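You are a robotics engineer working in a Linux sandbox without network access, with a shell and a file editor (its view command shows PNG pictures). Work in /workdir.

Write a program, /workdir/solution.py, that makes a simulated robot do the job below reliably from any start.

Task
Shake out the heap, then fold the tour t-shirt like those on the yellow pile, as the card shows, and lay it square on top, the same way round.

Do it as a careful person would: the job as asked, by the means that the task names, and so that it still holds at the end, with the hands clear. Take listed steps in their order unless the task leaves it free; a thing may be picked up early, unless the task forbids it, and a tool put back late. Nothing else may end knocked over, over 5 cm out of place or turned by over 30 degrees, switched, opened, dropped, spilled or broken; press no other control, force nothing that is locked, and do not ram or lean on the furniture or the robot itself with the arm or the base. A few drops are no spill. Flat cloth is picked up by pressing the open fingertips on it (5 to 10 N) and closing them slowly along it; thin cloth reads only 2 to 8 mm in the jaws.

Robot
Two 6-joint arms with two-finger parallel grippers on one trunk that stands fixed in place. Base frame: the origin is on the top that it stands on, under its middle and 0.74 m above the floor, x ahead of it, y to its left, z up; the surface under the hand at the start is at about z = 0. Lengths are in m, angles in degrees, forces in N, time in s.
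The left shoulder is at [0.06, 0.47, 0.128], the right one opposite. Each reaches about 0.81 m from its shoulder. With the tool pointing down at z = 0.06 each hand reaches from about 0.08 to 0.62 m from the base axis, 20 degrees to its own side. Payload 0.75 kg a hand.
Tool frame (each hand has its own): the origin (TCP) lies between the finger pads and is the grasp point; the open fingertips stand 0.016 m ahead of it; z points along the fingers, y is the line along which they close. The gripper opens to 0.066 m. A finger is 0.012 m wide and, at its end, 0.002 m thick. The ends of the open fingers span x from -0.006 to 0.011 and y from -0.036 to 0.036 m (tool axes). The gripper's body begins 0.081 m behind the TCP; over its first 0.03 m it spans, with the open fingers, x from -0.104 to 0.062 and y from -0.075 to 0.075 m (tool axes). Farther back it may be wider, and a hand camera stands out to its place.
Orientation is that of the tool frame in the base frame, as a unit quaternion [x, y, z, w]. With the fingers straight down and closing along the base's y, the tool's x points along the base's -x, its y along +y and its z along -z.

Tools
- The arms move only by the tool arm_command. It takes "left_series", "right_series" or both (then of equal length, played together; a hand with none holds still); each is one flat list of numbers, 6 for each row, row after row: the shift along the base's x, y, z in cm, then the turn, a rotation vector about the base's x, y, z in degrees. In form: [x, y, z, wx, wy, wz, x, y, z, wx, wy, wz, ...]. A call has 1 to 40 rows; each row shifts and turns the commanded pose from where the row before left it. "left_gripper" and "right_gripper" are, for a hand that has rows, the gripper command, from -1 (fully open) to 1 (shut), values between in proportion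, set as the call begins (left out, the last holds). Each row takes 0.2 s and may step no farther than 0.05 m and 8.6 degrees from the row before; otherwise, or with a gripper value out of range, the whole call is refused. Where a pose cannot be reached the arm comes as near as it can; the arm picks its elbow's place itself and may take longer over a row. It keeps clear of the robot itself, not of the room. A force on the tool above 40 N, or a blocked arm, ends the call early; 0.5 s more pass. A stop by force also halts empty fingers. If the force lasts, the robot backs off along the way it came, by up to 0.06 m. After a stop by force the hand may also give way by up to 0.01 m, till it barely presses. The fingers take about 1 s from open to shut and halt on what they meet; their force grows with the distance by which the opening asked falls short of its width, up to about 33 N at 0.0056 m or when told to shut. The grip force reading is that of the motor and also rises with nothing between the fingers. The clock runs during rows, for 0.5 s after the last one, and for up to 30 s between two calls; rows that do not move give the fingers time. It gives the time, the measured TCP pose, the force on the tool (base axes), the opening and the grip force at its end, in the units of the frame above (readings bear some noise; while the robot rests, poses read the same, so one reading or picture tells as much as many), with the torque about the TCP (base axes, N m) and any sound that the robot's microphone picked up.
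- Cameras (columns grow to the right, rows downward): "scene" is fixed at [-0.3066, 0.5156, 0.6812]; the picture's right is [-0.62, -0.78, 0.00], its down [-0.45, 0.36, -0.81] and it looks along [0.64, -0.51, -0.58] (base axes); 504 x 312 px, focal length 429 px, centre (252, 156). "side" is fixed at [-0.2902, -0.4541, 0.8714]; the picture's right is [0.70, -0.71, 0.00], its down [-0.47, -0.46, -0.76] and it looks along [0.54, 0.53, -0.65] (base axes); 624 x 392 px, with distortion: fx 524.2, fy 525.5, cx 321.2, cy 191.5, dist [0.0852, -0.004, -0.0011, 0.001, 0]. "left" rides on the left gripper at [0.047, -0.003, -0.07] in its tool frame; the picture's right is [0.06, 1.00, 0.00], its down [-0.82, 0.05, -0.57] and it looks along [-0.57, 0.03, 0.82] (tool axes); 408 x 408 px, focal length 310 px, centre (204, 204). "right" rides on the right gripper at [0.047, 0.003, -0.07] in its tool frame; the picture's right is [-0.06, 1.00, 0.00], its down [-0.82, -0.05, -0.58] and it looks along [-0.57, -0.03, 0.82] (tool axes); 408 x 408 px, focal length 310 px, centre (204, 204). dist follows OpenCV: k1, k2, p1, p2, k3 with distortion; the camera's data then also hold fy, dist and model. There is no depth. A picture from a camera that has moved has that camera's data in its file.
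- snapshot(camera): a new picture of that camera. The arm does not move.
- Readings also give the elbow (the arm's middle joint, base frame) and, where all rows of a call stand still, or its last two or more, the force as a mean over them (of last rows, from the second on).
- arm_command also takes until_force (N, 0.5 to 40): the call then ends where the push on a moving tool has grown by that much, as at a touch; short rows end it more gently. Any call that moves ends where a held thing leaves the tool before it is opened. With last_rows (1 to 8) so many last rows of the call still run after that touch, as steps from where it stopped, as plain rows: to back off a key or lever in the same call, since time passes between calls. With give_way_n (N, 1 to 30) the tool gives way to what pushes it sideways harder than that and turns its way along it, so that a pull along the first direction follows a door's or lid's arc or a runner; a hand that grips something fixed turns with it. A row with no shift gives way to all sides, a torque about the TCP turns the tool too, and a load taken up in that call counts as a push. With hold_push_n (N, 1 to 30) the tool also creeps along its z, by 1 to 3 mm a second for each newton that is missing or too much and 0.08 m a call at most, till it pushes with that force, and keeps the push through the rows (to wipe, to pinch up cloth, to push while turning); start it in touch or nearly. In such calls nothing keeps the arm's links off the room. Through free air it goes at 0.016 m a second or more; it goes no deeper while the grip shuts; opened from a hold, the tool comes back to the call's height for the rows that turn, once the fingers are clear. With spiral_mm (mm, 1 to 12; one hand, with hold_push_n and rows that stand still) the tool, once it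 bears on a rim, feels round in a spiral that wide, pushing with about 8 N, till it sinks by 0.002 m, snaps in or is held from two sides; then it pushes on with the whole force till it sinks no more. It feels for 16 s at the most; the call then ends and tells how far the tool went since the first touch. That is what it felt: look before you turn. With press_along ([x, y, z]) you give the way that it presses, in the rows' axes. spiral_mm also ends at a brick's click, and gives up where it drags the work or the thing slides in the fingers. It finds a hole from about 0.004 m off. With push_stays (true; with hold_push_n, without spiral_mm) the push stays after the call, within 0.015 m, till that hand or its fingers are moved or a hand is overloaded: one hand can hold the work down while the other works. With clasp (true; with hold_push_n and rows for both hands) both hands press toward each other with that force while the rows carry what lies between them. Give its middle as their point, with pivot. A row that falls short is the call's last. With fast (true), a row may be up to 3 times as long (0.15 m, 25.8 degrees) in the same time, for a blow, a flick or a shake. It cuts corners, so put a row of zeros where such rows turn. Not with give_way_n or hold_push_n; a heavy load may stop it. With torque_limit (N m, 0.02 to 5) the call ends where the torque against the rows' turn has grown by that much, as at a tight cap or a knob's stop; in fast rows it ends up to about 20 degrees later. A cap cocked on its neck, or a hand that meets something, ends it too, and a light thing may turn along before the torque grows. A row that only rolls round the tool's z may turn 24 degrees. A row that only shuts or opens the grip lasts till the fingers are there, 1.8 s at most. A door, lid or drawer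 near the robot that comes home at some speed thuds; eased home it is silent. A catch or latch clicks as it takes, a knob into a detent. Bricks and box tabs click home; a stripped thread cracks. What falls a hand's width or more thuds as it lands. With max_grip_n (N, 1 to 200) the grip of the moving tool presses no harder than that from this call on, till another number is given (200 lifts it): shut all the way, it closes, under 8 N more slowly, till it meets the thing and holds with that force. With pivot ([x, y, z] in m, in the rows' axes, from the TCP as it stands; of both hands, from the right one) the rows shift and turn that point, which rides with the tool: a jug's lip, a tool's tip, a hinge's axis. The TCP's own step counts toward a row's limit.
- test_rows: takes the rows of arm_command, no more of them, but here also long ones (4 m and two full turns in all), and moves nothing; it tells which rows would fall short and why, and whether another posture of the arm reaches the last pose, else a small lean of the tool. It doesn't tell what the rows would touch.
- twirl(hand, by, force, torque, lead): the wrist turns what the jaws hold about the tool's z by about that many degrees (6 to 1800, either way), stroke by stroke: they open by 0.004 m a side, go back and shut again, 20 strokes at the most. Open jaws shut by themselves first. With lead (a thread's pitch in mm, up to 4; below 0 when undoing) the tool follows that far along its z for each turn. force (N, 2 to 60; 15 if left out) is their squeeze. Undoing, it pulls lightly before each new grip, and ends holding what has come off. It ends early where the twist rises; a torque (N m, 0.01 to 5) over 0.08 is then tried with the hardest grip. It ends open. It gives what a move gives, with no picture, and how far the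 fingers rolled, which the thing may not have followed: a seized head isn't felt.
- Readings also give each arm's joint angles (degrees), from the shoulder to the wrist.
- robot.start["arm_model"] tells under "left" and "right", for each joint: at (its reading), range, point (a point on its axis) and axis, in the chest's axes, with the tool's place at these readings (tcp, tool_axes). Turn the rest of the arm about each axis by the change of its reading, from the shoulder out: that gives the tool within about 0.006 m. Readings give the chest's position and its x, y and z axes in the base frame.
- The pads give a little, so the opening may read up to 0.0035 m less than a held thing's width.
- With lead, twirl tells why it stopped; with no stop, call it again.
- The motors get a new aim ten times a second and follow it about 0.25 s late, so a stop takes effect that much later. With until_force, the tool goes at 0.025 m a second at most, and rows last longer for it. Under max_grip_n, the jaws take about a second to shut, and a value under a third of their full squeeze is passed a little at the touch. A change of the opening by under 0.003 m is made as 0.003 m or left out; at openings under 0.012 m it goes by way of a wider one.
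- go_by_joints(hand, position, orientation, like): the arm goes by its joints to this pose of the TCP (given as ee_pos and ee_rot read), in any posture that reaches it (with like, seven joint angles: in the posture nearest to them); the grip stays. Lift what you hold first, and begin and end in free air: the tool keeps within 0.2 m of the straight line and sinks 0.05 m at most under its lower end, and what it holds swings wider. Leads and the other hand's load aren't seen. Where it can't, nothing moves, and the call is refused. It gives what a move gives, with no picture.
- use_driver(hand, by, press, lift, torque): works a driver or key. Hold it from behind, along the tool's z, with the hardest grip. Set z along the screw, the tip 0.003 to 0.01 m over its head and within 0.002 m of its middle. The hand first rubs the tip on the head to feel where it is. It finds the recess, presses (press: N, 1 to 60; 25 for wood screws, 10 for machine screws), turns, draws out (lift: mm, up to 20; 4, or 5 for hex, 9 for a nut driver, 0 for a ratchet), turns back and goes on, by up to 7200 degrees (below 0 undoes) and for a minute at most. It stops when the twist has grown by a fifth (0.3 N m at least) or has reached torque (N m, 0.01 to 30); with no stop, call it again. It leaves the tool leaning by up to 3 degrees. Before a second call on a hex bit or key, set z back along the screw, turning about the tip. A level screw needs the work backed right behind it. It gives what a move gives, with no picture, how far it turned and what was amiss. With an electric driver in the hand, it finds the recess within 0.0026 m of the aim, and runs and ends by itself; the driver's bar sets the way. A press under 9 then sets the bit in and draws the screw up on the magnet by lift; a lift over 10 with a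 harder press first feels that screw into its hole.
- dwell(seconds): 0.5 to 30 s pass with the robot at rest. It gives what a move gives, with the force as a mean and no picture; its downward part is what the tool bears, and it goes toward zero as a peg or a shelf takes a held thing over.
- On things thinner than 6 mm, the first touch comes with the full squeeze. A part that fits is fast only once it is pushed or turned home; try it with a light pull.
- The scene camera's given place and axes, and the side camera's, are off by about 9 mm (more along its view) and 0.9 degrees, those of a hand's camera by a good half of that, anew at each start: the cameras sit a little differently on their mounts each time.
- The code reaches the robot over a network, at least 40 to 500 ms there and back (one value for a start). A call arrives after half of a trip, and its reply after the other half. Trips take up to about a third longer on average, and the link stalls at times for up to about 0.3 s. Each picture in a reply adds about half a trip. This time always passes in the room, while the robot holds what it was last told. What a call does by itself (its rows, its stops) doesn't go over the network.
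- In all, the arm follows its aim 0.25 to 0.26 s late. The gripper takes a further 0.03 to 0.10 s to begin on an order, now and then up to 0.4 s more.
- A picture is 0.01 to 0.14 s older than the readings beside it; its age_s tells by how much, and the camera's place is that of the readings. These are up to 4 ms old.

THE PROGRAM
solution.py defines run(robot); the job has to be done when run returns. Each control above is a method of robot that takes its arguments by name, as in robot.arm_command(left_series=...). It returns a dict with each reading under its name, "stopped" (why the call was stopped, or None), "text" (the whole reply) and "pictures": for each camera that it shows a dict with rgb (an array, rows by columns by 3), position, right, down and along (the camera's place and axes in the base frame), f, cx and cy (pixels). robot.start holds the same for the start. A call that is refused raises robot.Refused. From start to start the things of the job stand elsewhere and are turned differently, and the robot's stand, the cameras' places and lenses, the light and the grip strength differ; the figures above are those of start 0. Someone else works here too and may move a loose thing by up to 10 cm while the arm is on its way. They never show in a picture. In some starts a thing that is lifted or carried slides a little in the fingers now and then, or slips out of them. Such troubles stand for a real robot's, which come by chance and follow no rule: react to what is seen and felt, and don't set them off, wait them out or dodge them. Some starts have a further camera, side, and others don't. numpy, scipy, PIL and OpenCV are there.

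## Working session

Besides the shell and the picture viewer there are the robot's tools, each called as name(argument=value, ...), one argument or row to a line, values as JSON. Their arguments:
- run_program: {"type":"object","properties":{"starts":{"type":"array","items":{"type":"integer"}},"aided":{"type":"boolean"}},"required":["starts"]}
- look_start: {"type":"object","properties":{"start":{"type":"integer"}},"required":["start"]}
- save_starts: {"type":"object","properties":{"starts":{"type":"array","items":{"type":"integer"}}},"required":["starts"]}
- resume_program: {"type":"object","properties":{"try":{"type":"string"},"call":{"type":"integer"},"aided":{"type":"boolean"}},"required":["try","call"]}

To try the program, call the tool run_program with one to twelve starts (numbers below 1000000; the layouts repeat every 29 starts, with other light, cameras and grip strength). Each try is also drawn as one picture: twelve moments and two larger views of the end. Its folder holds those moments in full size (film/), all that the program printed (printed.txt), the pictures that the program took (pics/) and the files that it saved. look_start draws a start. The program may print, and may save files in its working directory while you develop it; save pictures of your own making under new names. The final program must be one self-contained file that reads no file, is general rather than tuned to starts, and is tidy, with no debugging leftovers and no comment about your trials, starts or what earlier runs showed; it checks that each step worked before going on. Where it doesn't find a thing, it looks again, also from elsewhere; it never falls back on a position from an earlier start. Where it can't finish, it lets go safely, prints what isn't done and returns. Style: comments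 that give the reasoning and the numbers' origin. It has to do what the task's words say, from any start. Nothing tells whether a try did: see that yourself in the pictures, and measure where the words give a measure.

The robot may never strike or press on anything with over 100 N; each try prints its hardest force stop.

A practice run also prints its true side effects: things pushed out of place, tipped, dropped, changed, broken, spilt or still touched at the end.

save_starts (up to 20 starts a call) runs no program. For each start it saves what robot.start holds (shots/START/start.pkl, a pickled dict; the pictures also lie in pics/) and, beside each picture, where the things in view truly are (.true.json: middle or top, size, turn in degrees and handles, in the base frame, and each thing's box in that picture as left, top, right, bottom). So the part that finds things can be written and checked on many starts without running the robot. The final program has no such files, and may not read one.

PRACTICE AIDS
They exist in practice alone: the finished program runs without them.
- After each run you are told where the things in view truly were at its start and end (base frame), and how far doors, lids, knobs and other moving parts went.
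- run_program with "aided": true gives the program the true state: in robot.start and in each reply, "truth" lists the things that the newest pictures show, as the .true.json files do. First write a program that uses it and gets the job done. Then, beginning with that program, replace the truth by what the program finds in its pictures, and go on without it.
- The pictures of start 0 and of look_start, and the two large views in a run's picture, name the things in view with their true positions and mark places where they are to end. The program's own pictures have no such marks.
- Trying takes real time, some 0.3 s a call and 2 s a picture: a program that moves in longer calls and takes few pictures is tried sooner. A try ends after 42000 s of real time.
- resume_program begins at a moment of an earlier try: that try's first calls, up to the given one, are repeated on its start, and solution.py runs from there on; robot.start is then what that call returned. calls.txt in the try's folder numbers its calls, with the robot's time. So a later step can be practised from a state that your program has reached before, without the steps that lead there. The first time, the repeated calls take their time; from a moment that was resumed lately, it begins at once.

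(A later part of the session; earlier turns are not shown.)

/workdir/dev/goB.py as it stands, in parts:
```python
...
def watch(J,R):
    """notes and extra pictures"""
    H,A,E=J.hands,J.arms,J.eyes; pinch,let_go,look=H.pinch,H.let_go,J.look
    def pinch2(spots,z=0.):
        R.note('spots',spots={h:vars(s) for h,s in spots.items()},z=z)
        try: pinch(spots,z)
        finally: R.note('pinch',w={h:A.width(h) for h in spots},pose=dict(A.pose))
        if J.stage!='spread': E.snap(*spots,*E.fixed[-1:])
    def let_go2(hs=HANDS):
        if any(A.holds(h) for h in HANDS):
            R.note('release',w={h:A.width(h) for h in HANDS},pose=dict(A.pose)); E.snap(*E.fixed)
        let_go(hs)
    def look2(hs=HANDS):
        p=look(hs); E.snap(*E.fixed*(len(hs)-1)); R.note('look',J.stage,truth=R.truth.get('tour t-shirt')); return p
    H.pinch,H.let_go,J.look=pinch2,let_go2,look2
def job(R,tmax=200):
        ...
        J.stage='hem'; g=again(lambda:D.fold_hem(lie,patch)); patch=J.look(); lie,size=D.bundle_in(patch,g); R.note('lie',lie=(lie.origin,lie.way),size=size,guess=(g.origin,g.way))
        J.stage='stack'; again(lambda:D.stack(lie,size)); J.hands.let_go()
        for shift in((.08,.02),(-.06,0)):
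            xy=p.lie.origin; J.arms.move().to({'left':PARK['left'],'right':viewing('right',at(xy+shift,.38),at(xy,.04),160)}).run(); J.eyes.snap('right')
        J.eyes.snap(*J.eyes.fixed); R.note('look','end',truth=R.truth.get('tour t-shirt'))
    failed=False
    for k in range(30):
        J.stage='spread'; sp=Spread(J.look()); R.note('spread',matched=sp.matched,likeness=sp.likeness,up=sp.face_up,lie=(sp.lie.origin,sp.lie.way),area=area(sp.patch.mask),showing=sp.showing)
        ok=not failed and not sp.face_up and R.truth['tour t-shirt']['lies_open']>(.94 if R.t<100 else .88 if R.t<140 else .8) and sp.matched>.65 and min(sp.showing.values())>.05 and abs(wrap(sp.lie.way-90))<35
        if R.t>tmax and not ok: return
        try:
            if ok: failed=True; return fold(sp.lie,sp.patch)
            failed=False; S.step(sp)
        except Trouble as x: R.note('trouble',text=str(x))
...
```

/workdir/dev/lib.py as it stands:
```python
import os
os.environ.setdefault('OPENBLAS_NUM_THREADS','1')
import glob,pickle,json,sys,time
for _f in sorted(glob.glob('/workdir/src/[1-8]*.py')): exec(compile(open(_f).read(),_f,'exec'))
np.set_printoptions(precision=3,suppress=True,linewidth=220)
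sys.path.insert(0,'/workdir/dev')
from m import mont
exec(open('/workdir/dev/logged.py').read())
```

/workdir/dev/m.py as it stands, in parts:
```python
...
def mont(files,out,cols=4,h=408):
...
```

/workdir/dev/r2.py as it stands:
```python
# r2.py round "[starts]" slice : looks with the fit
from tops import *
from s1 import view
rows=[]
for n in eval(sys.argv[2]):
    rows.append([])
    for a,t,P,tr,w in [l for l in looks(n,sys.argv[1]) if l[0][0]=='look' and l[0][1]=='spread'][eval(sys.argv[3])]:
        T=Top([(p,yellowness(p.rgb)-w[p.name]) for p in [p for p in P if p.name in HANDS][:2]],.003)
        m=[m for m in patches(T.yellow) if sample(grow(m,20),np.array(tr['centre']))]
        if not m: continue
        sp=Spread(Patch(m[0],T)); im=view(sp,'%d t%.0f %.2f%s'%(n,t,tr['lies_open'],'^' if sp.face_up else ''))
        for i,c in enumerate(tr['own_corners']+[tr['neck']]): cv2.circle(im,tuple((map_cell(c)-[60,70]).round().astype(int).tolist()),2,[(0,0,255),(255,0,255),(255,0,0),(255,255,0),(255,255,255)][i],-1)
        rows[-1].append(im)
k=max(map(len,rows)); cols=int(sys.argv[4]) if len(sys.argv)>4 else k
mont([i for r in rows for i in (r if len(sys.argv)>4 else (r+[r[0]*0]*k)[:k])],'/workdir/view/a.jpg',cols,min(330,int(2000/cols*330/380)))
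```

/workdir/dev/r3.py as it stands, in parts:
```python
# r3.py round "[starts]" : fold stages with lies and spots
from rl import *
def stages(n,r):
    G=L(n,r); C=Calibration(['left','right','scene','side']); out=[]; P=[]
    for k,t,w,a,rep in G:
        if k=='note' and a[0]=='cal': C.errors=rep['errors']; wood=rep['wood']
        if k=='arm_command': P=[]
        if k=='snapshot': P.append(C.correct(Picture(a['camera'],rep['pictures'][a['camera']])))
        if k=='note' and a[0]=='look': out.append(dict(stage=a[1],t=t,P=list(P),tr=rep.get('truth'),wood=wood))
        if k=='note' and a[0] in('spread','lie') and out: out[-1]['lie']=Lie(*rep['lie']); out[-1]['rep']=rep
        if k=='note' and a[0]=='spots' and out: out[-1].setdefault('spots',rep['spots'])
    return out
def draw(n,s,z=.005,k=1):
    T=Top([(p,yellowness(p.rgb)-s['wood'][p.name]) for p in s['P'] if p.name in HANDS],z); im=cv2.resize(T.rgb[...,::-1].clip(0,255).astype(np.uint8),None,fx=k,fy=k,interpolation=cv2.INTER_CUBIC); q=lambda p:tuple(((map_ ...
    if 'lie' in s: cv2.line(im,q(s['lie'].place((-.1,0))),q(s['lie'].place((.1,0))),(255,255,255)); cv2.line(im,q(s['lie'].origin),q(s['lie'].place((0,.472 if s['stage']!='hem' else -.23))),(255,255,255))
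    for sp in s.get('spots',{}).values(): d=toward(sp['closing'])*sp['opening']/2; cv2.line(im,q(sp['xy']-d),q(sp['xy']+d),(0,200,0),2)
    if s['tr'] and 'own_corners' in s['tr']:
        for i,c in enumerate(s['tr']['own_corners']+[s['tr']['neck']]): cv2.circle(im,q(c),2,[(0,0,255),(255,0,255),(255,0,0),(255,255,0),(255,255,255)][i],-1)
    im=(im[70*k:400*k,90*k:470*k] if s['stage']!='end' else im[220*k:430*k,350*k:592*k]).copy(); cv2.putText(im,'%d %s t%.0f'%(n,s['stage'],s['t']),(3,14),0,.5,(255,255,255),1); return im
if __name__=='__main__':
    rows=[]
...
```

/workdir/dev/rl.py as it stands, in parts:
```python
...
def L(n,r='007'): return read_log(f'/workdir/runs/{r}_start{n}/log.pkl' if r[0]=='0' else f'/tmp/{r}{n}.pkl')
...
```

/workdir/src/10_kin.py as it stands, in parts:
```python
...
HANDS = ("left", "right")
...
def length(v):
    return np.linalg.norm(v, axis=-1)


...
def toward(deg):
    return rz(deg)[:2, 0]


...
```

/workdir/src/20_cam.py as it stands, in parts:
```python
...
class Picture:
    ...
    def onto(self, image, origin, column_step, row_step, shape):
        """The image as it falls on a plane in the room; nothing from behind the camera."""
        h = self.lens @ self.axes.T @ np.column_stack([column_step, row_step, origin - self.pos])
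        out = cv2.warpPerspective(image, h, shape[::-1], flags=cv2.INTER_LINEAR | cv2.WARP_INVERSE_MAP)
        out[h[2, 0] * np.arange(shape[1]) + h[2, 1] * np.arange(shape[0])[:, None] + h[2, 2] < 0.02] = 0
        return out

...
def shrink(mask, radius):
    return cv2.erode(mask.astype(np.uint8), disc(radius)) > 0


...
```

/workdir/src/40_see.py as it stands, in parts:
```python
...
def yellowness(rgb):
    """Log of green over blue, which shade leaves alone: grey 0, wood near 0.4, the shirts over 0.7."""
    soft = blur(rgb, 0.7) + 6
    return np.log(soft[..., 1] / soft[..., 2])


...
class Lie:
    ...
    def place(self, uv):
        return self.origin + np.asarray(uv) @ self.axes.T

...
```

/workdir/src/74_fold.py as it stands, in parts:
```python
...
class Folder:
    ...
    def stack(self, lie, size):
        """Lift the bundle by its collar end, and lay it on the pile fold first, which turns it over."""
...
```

```bash
cd /workdir/dev; python3 rl.py 009; python3 r2.py 009 "[0,21,2,6]" "slice(0,14)" 8
```

```text
== 0 wall 81 min sim 235: cal(1517,0.29) 22:P[l8.7] L[ 0.21] m0.27 40:P[l3.1] 55:P[r3.7] L[ 0.66] L[ 0.67] m0.61 82:P[l5.3] 94:P[r2.5] L[ 0.62] 115:P[l4.0] L[ 0.87] m0.77 144:P[l6.8 r6.2] L[ 0.92] m0.82 167:P[l7.7 r4.0] L[side1 0.74] 186:P[l5.9 r6.5] L[side- 0.57] 200:P[l3.1 r4.0] L[hem 0.32] 221:P[l2.8 r5.9] L[end 0.24]
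== 1 wall 74 min sim 218: cal(1601,0.27) 26:P[l9.6] L[ 0.24] m0.21 45:P[l6.3] 58:P[r3.3] L[ 0.38] m0.26 79:P[l3.7] 94:P[r3.3] L[ 0.64] m0.64^ 114:P[l3.7 r2.6] L[ 0.70] m0.29 135:P[l4.8] 152:P[r3.3] L[ 0.67] m0.61 176:P[l4.4 r4.1] L[ 0.86] m0.85^ 203:P[l5.2 r7.4] L[ 0.92] m0.83^
== 2 wall 76 min sim 226: cal(1737,0.24) 24:P[l9.2] L[ 0.25] m0.24 46:P[l7.0] 58:P[r4.3] L[ 0.53] L[ 0.54] m0.48 84:P[l3.5 r3.0] L[ 0.94] m1.09^ 113:P[l3.2 r4.3] L[ 0.91] m0.88 135:P[l4.3 r2.0] L[side1 0.75] 154:P[l6.5 r2.0] STOP(stopped in row 4 (left hand): the held t) T(stopped in row 4 (left hand): the held t) L[side- 0.75] 173:P[l4.0 r2.0] L[side- 0.58] 186:P[l2.0 r2.7] L[hem 0.33] 206:P[l2.0 r4.0] L[end 0.32]
== 3 wall 77 min sim 219: cal(1762,0.28) 27:P[l10.6] L[ 0.23] m0.27 50:P[l4.3] 66:P[r6.8] L[ 0.67] 89:P[l4.1] L[ 0.76] m0.55^ 115:P[l4.5 r4.3] L[ 0.80] m0.72^ 141:P[l3.2 r2.5] L[ 0.88] m0.75^ 162:P[l3.2] 174:P[r5.6] L[ 0.63] L[ 0.64] m0.60^ 205:P[l4.5 r3.8] L[ 0.68] m0.32
== 5 wall 75 min sim 218: cal(1648,0.26) 26:P[l8.8] L[ 0.23] m0.24 45:P[l4.7] 62:P[r6.7] L[ 0.46] m0.35 90:P[l4.0] 102:P[r3.0] L[ 0.66] m0.56 128:P[l4.7] 140:P[r3.7] L[ 0.70] m0.71 164:P[l4.5 r2.2] L[ 0.77] m0.39^ 189:P[l6.3] 205:P[r7.0] L[ 0.58] m0.52
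== 6 wall 79 min sim 227: cal(1457,0.37) 25:P[l9.6] L[ 0.24] m0.23 46:P[l3.4] 62:P[r4.8] L[ 0.67] 82:P[l3.6] L[ 0.74] m0.40^ 108:P[l4.3 r2.6] L[ 0.94] m0.98^ REACH 131:P[l3.6 r3.6] L[ 0.87] m0.67 152:P[l5.5] 164:P[r2.9] L[ 0.66] 184:P[l3.4] L[ 0.88] m0.87^ 207:P[l4.6 r1.9] L[ 0.94] m1.02^
== 8 wall 78 min sim 215: cal(1564,0.30) 24:P[l9.9] L[ 0.21] m0.20 46:P[l6.1] 62:P[r6.3] L[ 0.73] L[ 0.74] m0.74 92:P[l5.3] 103:P[r3.2] L[ 0.67] 121:P[l4.1] L[ 0.84] m0.75 141:P[l5.4] 157:P[r5.6] L[ 0.61] 178:P[l6.0] L[ 0.69] m0.31^ 200:P[l6.0 r3.6] L[ 0.90] m0.88^
== 11 wall 74 min sim 211: cal(1552,0.30) 23:P[l8.0] L[ 0.26] m0.29 44:P[l6.5] 60:P[r6.1] L[ 0.67] m0.63 83:P[l4.2 r3.4] L[ 0.70] m0.69 107:P[l2.7 r4.2] L[ 0.78] m0.57 131:P[l4.6 r6.5] L[ 0.77] m0.74^ 158:P[l3.4 r4.2] L[ 0.85] m0.68 178:P[l6.1] 194:P[r3.4] L[ 0.70] m0.64
== 18 wall 71 min sim 202: cal(1626,0.26) 23:P[l9.4] L[ 0.24] m0.22 44:P[l5.4] 52:P[r66.0] T(the cloth is out of reach) L[ 0.38] m0.33 64:P[l4.3] 77:P[r3.9] L[ 0.47] m0.38^ 100:P[l6.1] 116:P[r3.6] L[ 0.66] m0.60 140:P[l3.6] 152:P[r2.2] L[ 0.65] m0.36 176:P[l4.6] 189:P[r2.0] L[ 0.63] m0.56
== 21 wall 81 min sim 237: cal(1370,0.31) 23:P[l9.7] L[ 0.22] m0.27 42:P[l4.2] 58:P[r5.5] L[ 0.61] L[ 0.61] m0.51 82:P[l2.9] 98:P[r4.6] L[ 0.56] 120:P[l4.6] L[ 0.86] m0.61 145:P[l7.2 r3.6] L[ 0.93] m0.97 166:P[l2.5 r3.6] L[side1 0.76] 185:P[l7.9 r5.7] L[side- 0.60] 198:P[l2.2 r4.8] L[hem 0.33] 218:P[l2.3 r4.6] L[end 0.31]
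== 23 wall 63 min sim 201: cal(1663,0.33) 25:P[l9.7] L[ 0.21] m0.26 44:P[l5.0] 60:P[r6.7] L[ 0.57] m0.38 86:P[l5.3] 98:P[r2.9] L[ 0.70] m0.75 REACH 118:P[l0.0] T(the cloth is not held) L[ 0.70] m0.75 REACH 129:P[l0.0] T(the cloth is not held) L[ 0.70] m0.75 REACH 141:P[l3.4] 153:P[r2.5] L[ 0.66] m0.46 175:P[l4.2] 187:P[r2.5] L[ 0.61] m0.62^
== 28 wall 72 min sim 208: cal(1621,0.27) 22:P[l8.9] L[ 0.25] m0.25 39:P[l3.8] 55:P[r5.7] L[ 0.65] m0.64 74:P[l3.0 r4.9] L[ 0.74] m0.35^ 94:P[l6.2 r6.7] L[ 0.82] m0.60^ 118:P[l4.9] 134:P[r3.0] L[ 0.66] m0.75 156:P[l4.9 r2.7] L[ 0.73] m0.37^ 184:P[l2.7] 196:P[r1.9] L[ 0.49] m0.34
```

View /workdir/view/a.jpg

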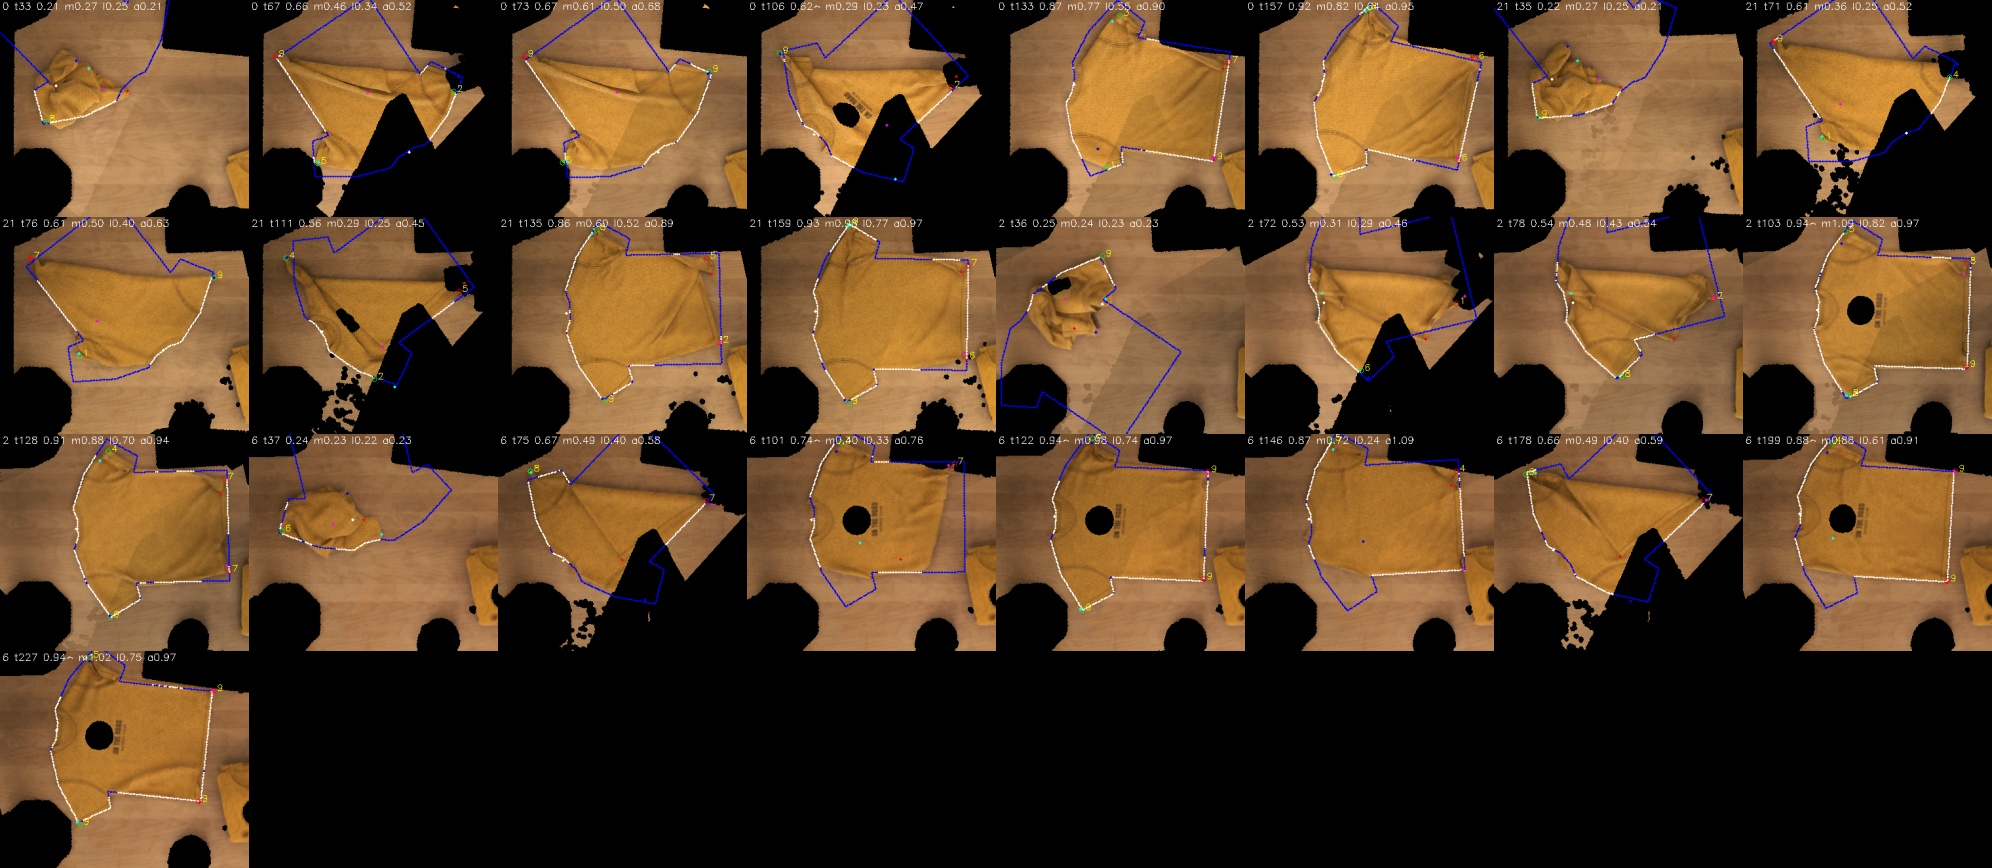

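```bash
cd /workdir/dev; cat > r5.py <<'E'
# r5.py round "[starts]" : results of side lays (raw top views)
from r3 import *
def topview(s,box=(.62,.53,-.06,-.17),res=.001,z=.004,marks=True):
    x1,y1,x0,y0=box; sh=(int((x1-x0)/res),int((y1-y0)/res)); G=np.stack(np.meshgrid(x1-res*np.arange(sh[0]),y1-res*np.arange(sh[1]),indexing='ij'),-1); tot=np.zeros(sh,np.float32)+1e-9; im=np.zeros(sh+(3,),np.float32)
    for p in s['P']:
        if p.name not in HANDS: continue
        f=lambda a:p.onto(a,np.array([x1,y1,z]),(0,-res,0),(-res,0,0),sh); ex=yellowness(p.rgb)-s['wood'][p.name]
        w=(f(shrink(ex>-.11,3).astype(np.float32))>.99)+1e-4*(f(np.ones(ex.shape,np.float32))>.99); w=w*np.exp(-12*length(G-p.pos[:2])/p.pos[2])*1e6
        wood=np.median(p.rgb[abs(ex)<.04][:,0]) if (abs(ex)<.04).any() else 150
        im+=w[...,None]*f(p.rgb)*(165/wood); tot+=w
    im=(im/tot[...,None])[...,::-1].clip(0,255).astype(np.uint8).copy(); q=lambda p:(int(round((y1-p[1])/res)),int(round((x1-p[0])/res)))
    if marks and s['tr'] and 'own_corners' in s['tr']:
        for i,c in enumerate(s['tr']['own_corners']+[s['tr']['neck']]): cv2.circle(im,q(c),3,[(0,0,255),(255,0,255),(255,0,0),(255,255,0),(255,255,255)][i],-1)
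    if marks:
        for sp in s.get('spots',{}).values(): d=toward(sp['closing'])*sp['opening']/2; cv2.line(im,q(sp['xy']-d),q(sp['xy']+d),(0,160,0),2)
    return im,q
if __name__=='__main__':
    ims=[]
    for n in eval(sys.argv[2]):
        for s in stages(n,sys.argv[1]):
            if s['stage']=='spread' and 'rep' in s and eval(sys.argv[3],{'o':s['tr']['lies_open'],'t':s['t']}):
                im,q=topview(s,res=.0015); cv2.putText(im,'%d t%.0f %.2f'%(n,s['t'],s['tr']['lies_open']),(3,18),0,.7,(255,255,255),2); ims.append(im)
    print(len(ims)); c=int(sys.argv[4]); mont(ims,'/workdir/view/a.jpg',c,min(450,int(2000/c)))
E
python3 r5.py 009 "[0,11,3,5,28,1,8,6,21,2]" "o>.675" 7
```

```text
32
```

View /workdir/view/a.jpg

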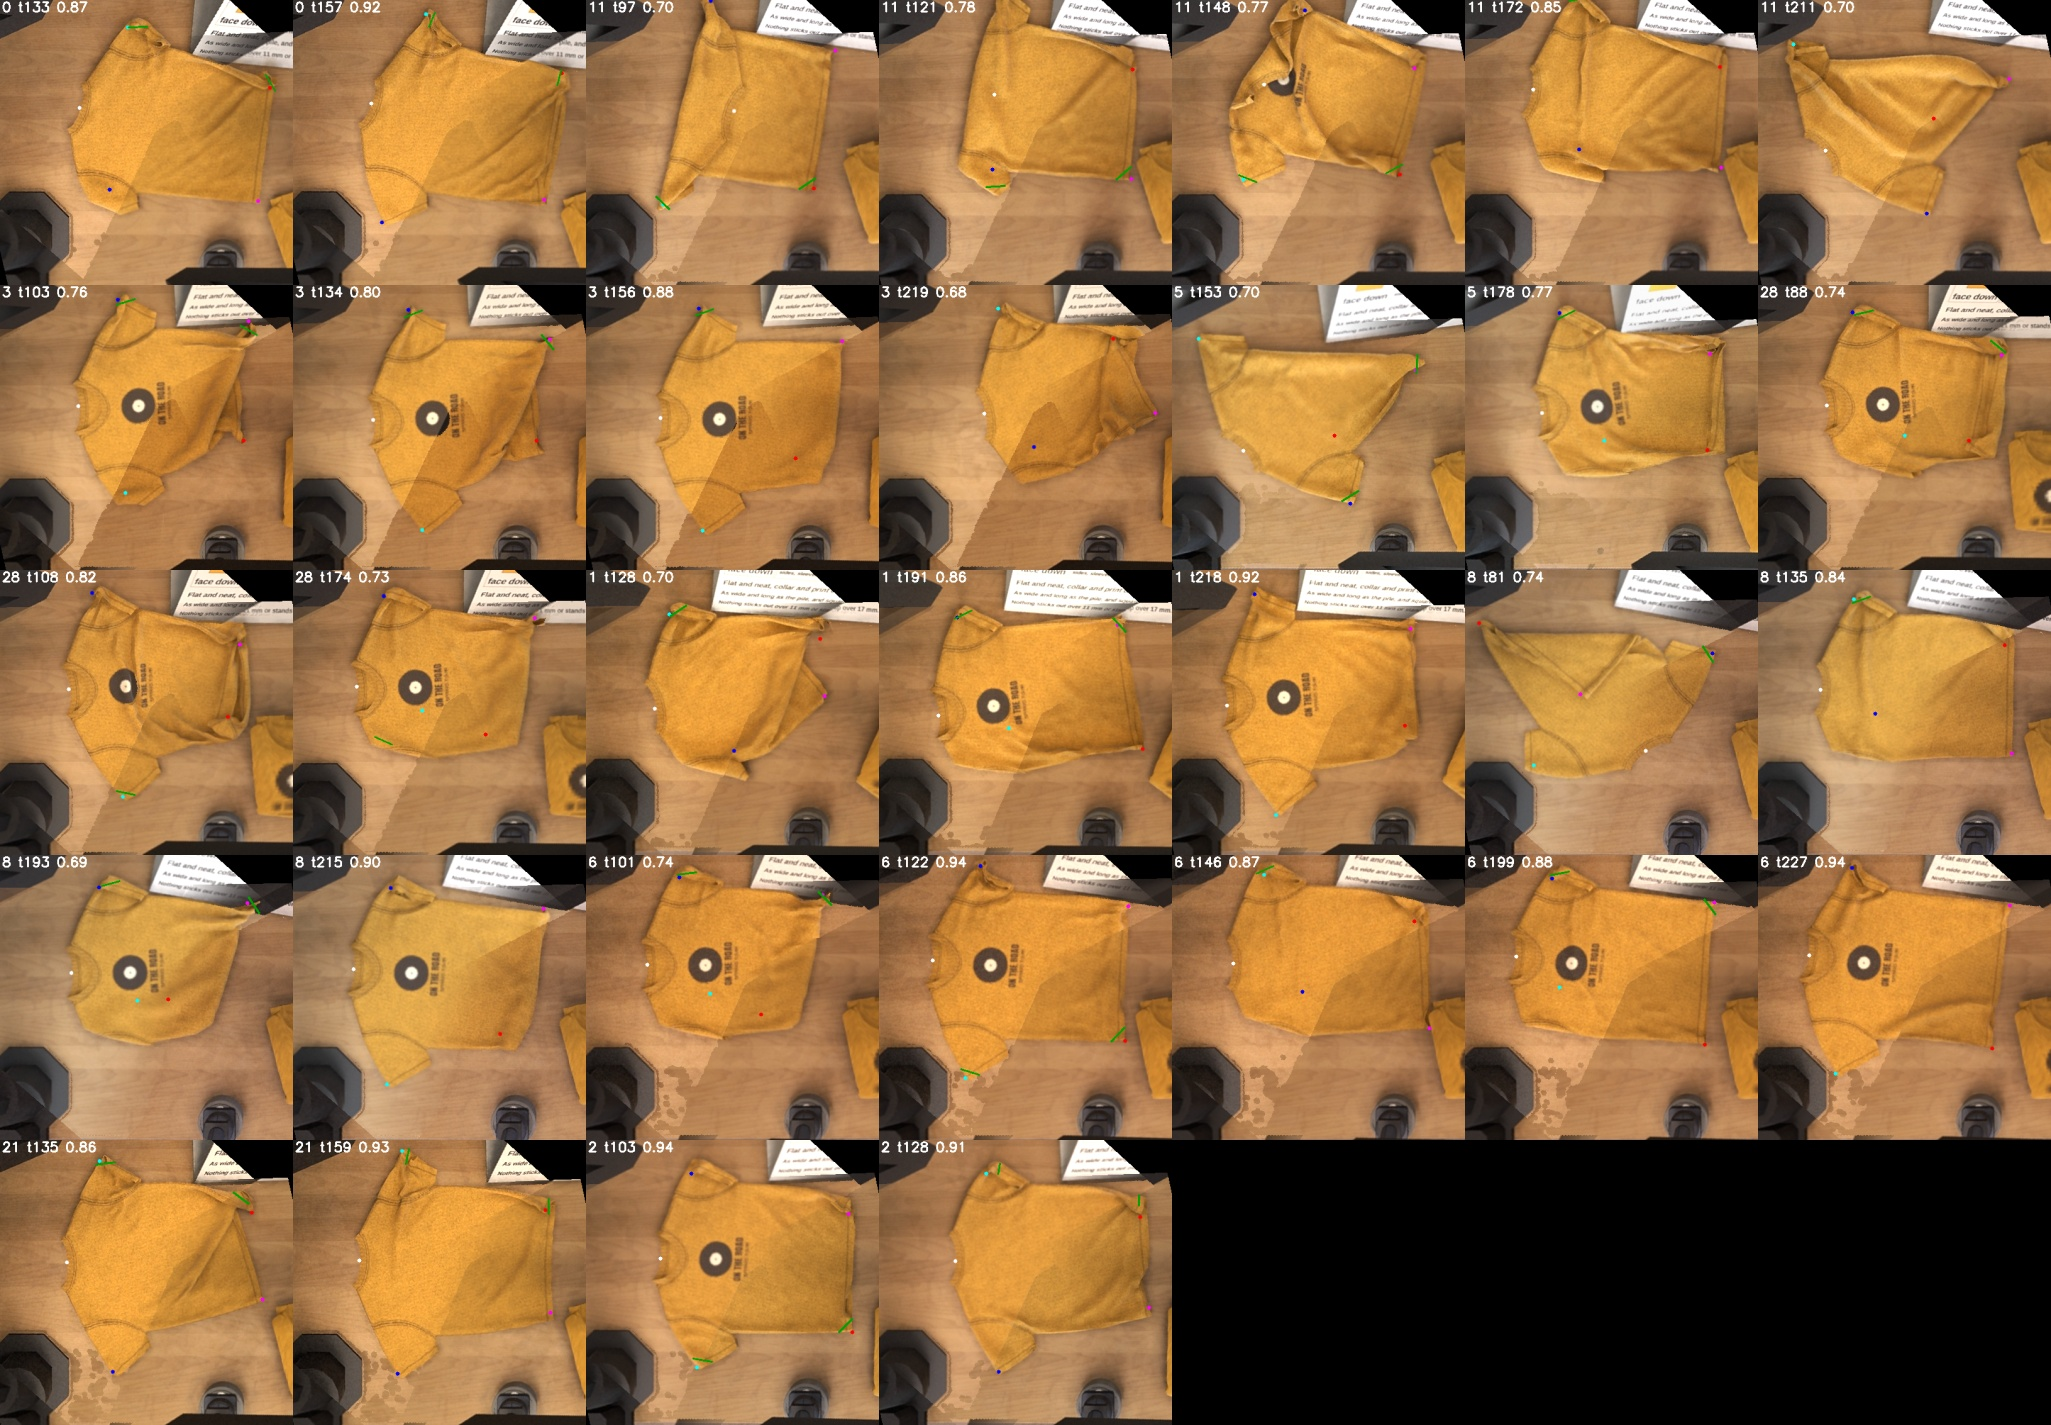

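```bash
cd /workdir/dev; cat > r6.py <<'E'
# r6.py round "[starts]" : fold stages, large
from r5 import *
rows=[]
for n in eval(sys.argv[2]):
    S=stages(n,sys.argv[1]); i=[j for j,s in enumerate(S) if s['stage']!='spread']
    if not i: continue
    S=S[i[0]-1:]; S=[s for j,s in enumerate(S) if j+1==len(S) or S[j+1]['stage']!=s['stage']]; row=[]
    for s in S[:5]:
        if s['stage']=='end': c=np.array(s['tr']['centre']); im,q=topview(s,(c[0]+.2,c[1]+.2,c[0]-.2,c[1]-.2),.0008,.052)
        elif s['stage']=='hem': c=np.array(s['tr']['centre']); im,q=topview(s,(c[0]+.2,c[1]+.2,c[0]-.2,c[1]-.2),.0008,.01)
        else: im,q=topview(s,(.6,.47,.0,-.13),.0012)
        if 'lie' in s and s['stage']!='hem':
            for u in(-.103,.103): cv2.line(im,q(s['lie'].place((u,0))),q(s['lie'].place((u,.472))),(255,255,255))
        cv2.putText(im,'%d %s t%.0f'%(n,s['stage'],s['t']),(3,18),0,.7,(255,255,255),2); row.append(im)
    rows.append((row+[row[0]*0]*5)[:5])
mont(sum(rows,[]),'/workdir/view/a.jpg',5,400)
E
python3 r6.py 009 "[0,21,2]"
```

```text
(no output)
```

View /workdir/view/a.jpg

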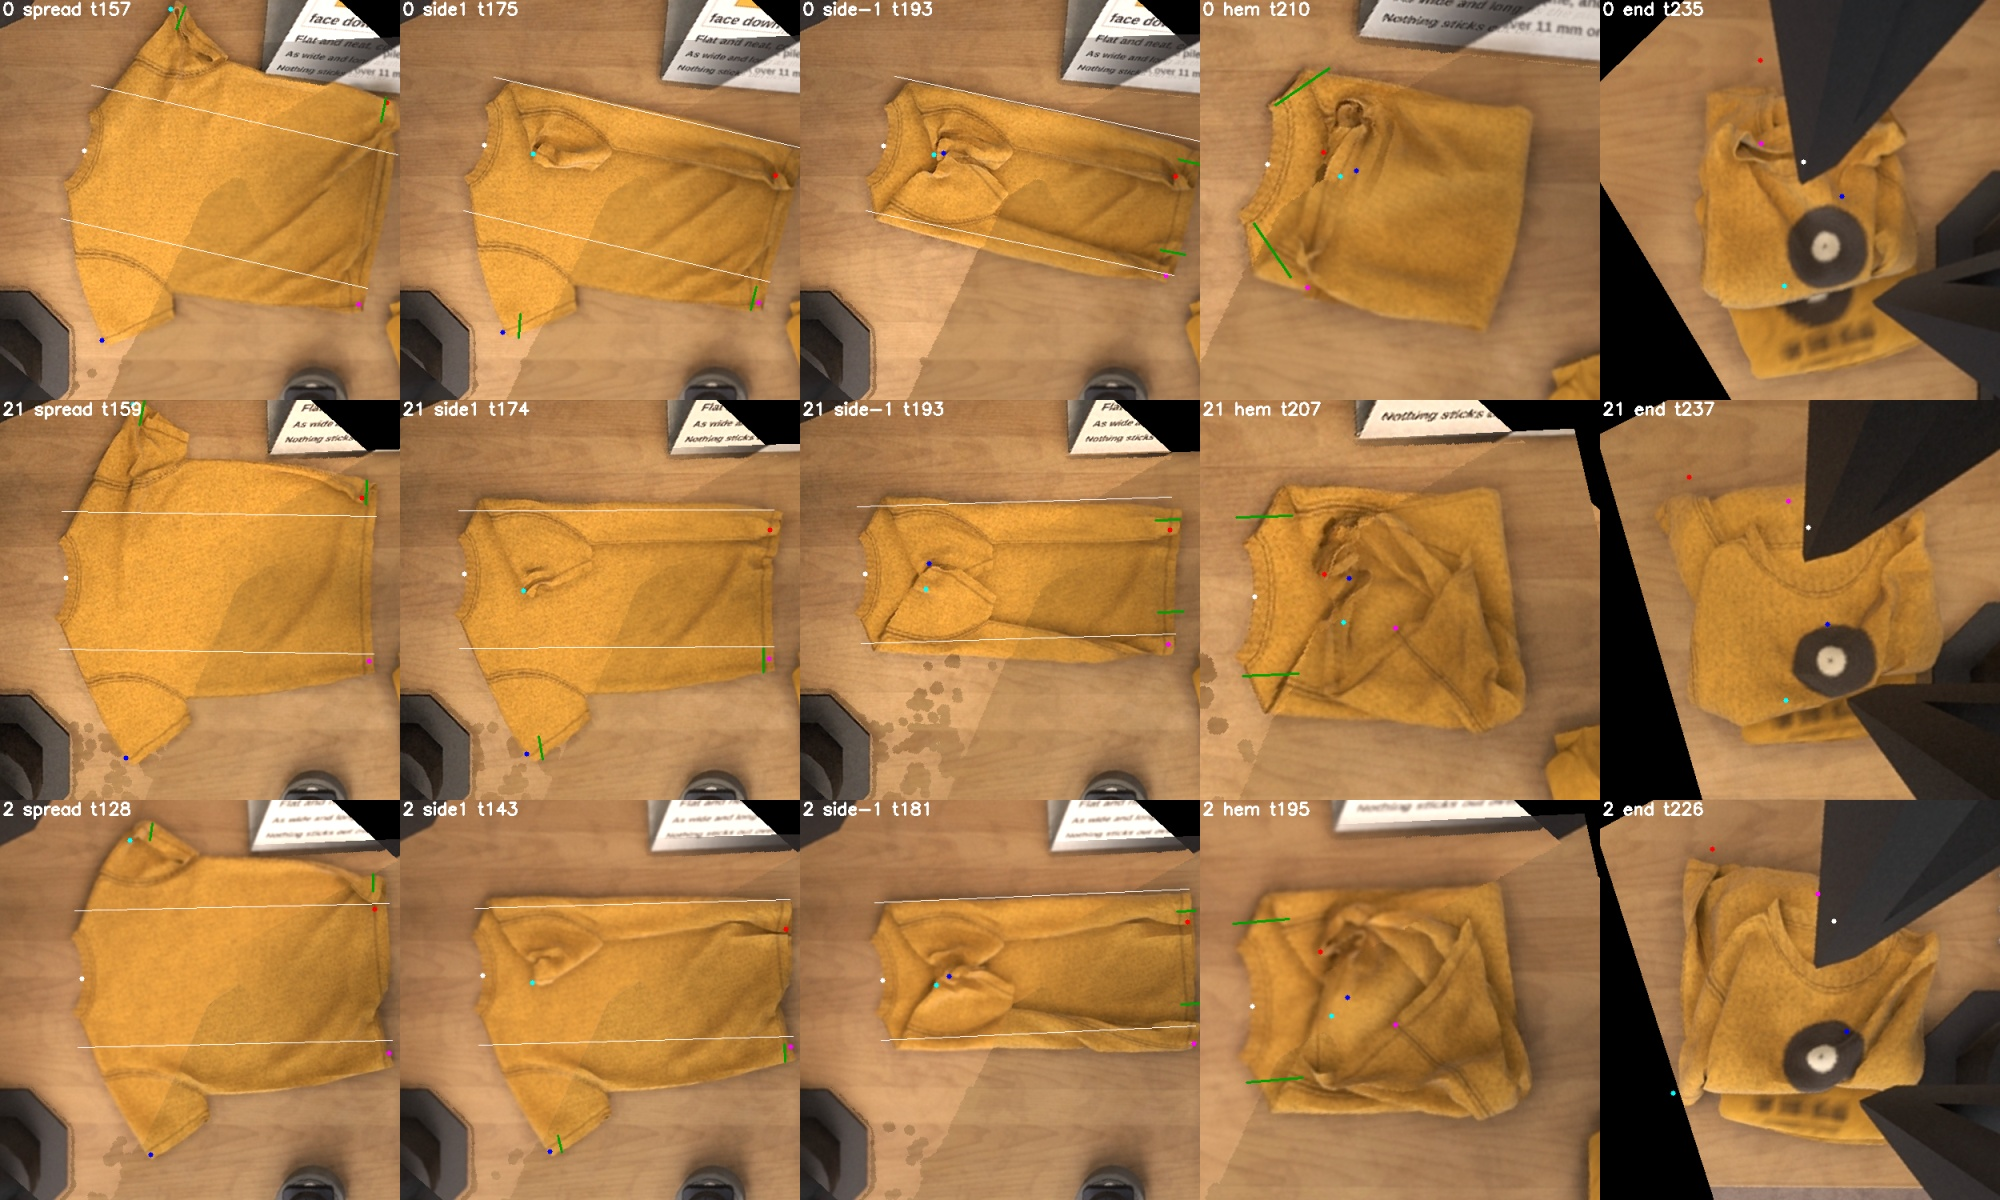

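```bash
cd /workdir/dev; cat > r7.py <<'E'
# r7.py round start t0 t1 cams cols : raw pictures
from rl import *
r,n,t0,t1=sys.argv[1],int(sys.argv[2]),float(sys.argv[3]),float(sys.argv[4]); G=L(n,r); ims=[]; last=''
for k,t,w,a,rep in G:
    if k=='note' and a[0] in('pinch','release'): last=a[0]
    if k=='arm_command': last=''
    if k=='snapshot' and t0<=t<=t1 and a['camera'] in sys.argv[5].split(',') and (last or len(sys.argv)>7):
        im=rep['pictures'][a['camera']]['rgb'][...,::-1].copy()
        if a['camera']=='side': im=im[:,170:562].copy()
        if a['camera']=='scene': im=im[:,:312].copy()
        cv2.putText(im,'%s %.0f %s'%(a['camera'],t,last),(4,20),0,.6,(255,255,255),2); ims.append(im)
c=int(sys.argv[6]); print(len(ims)); mont(ims,'/workdir/view/a.jpg',c,min(600,2000//c))
E
python3 r7.py 009 21 150 240 left,right,side,scene 5
```

```text
22
```

View /workdir/view/a.jpg

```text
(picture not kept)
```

```bash
cd /workdir/dev; python3 r7.py 009 2 125 240 left,right 6; cp ../view/a.jpg ../view/b.jpg; ls ../runs/009_start2/film; python3 - <<'E'
from PIL import Image
im=Image.open('/workdir/runs/009_start2/film.png'); print(im.size)
E
```

```text
10
00_0s.png
01_17s.png
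02_36s.png
03_54s.png
04_73s.png
05_94s.png
06_123s.png
07_138s.png
08_162s.png
09_181s.png
10_206s.png
11_227s.png
(1280, 1000)
```

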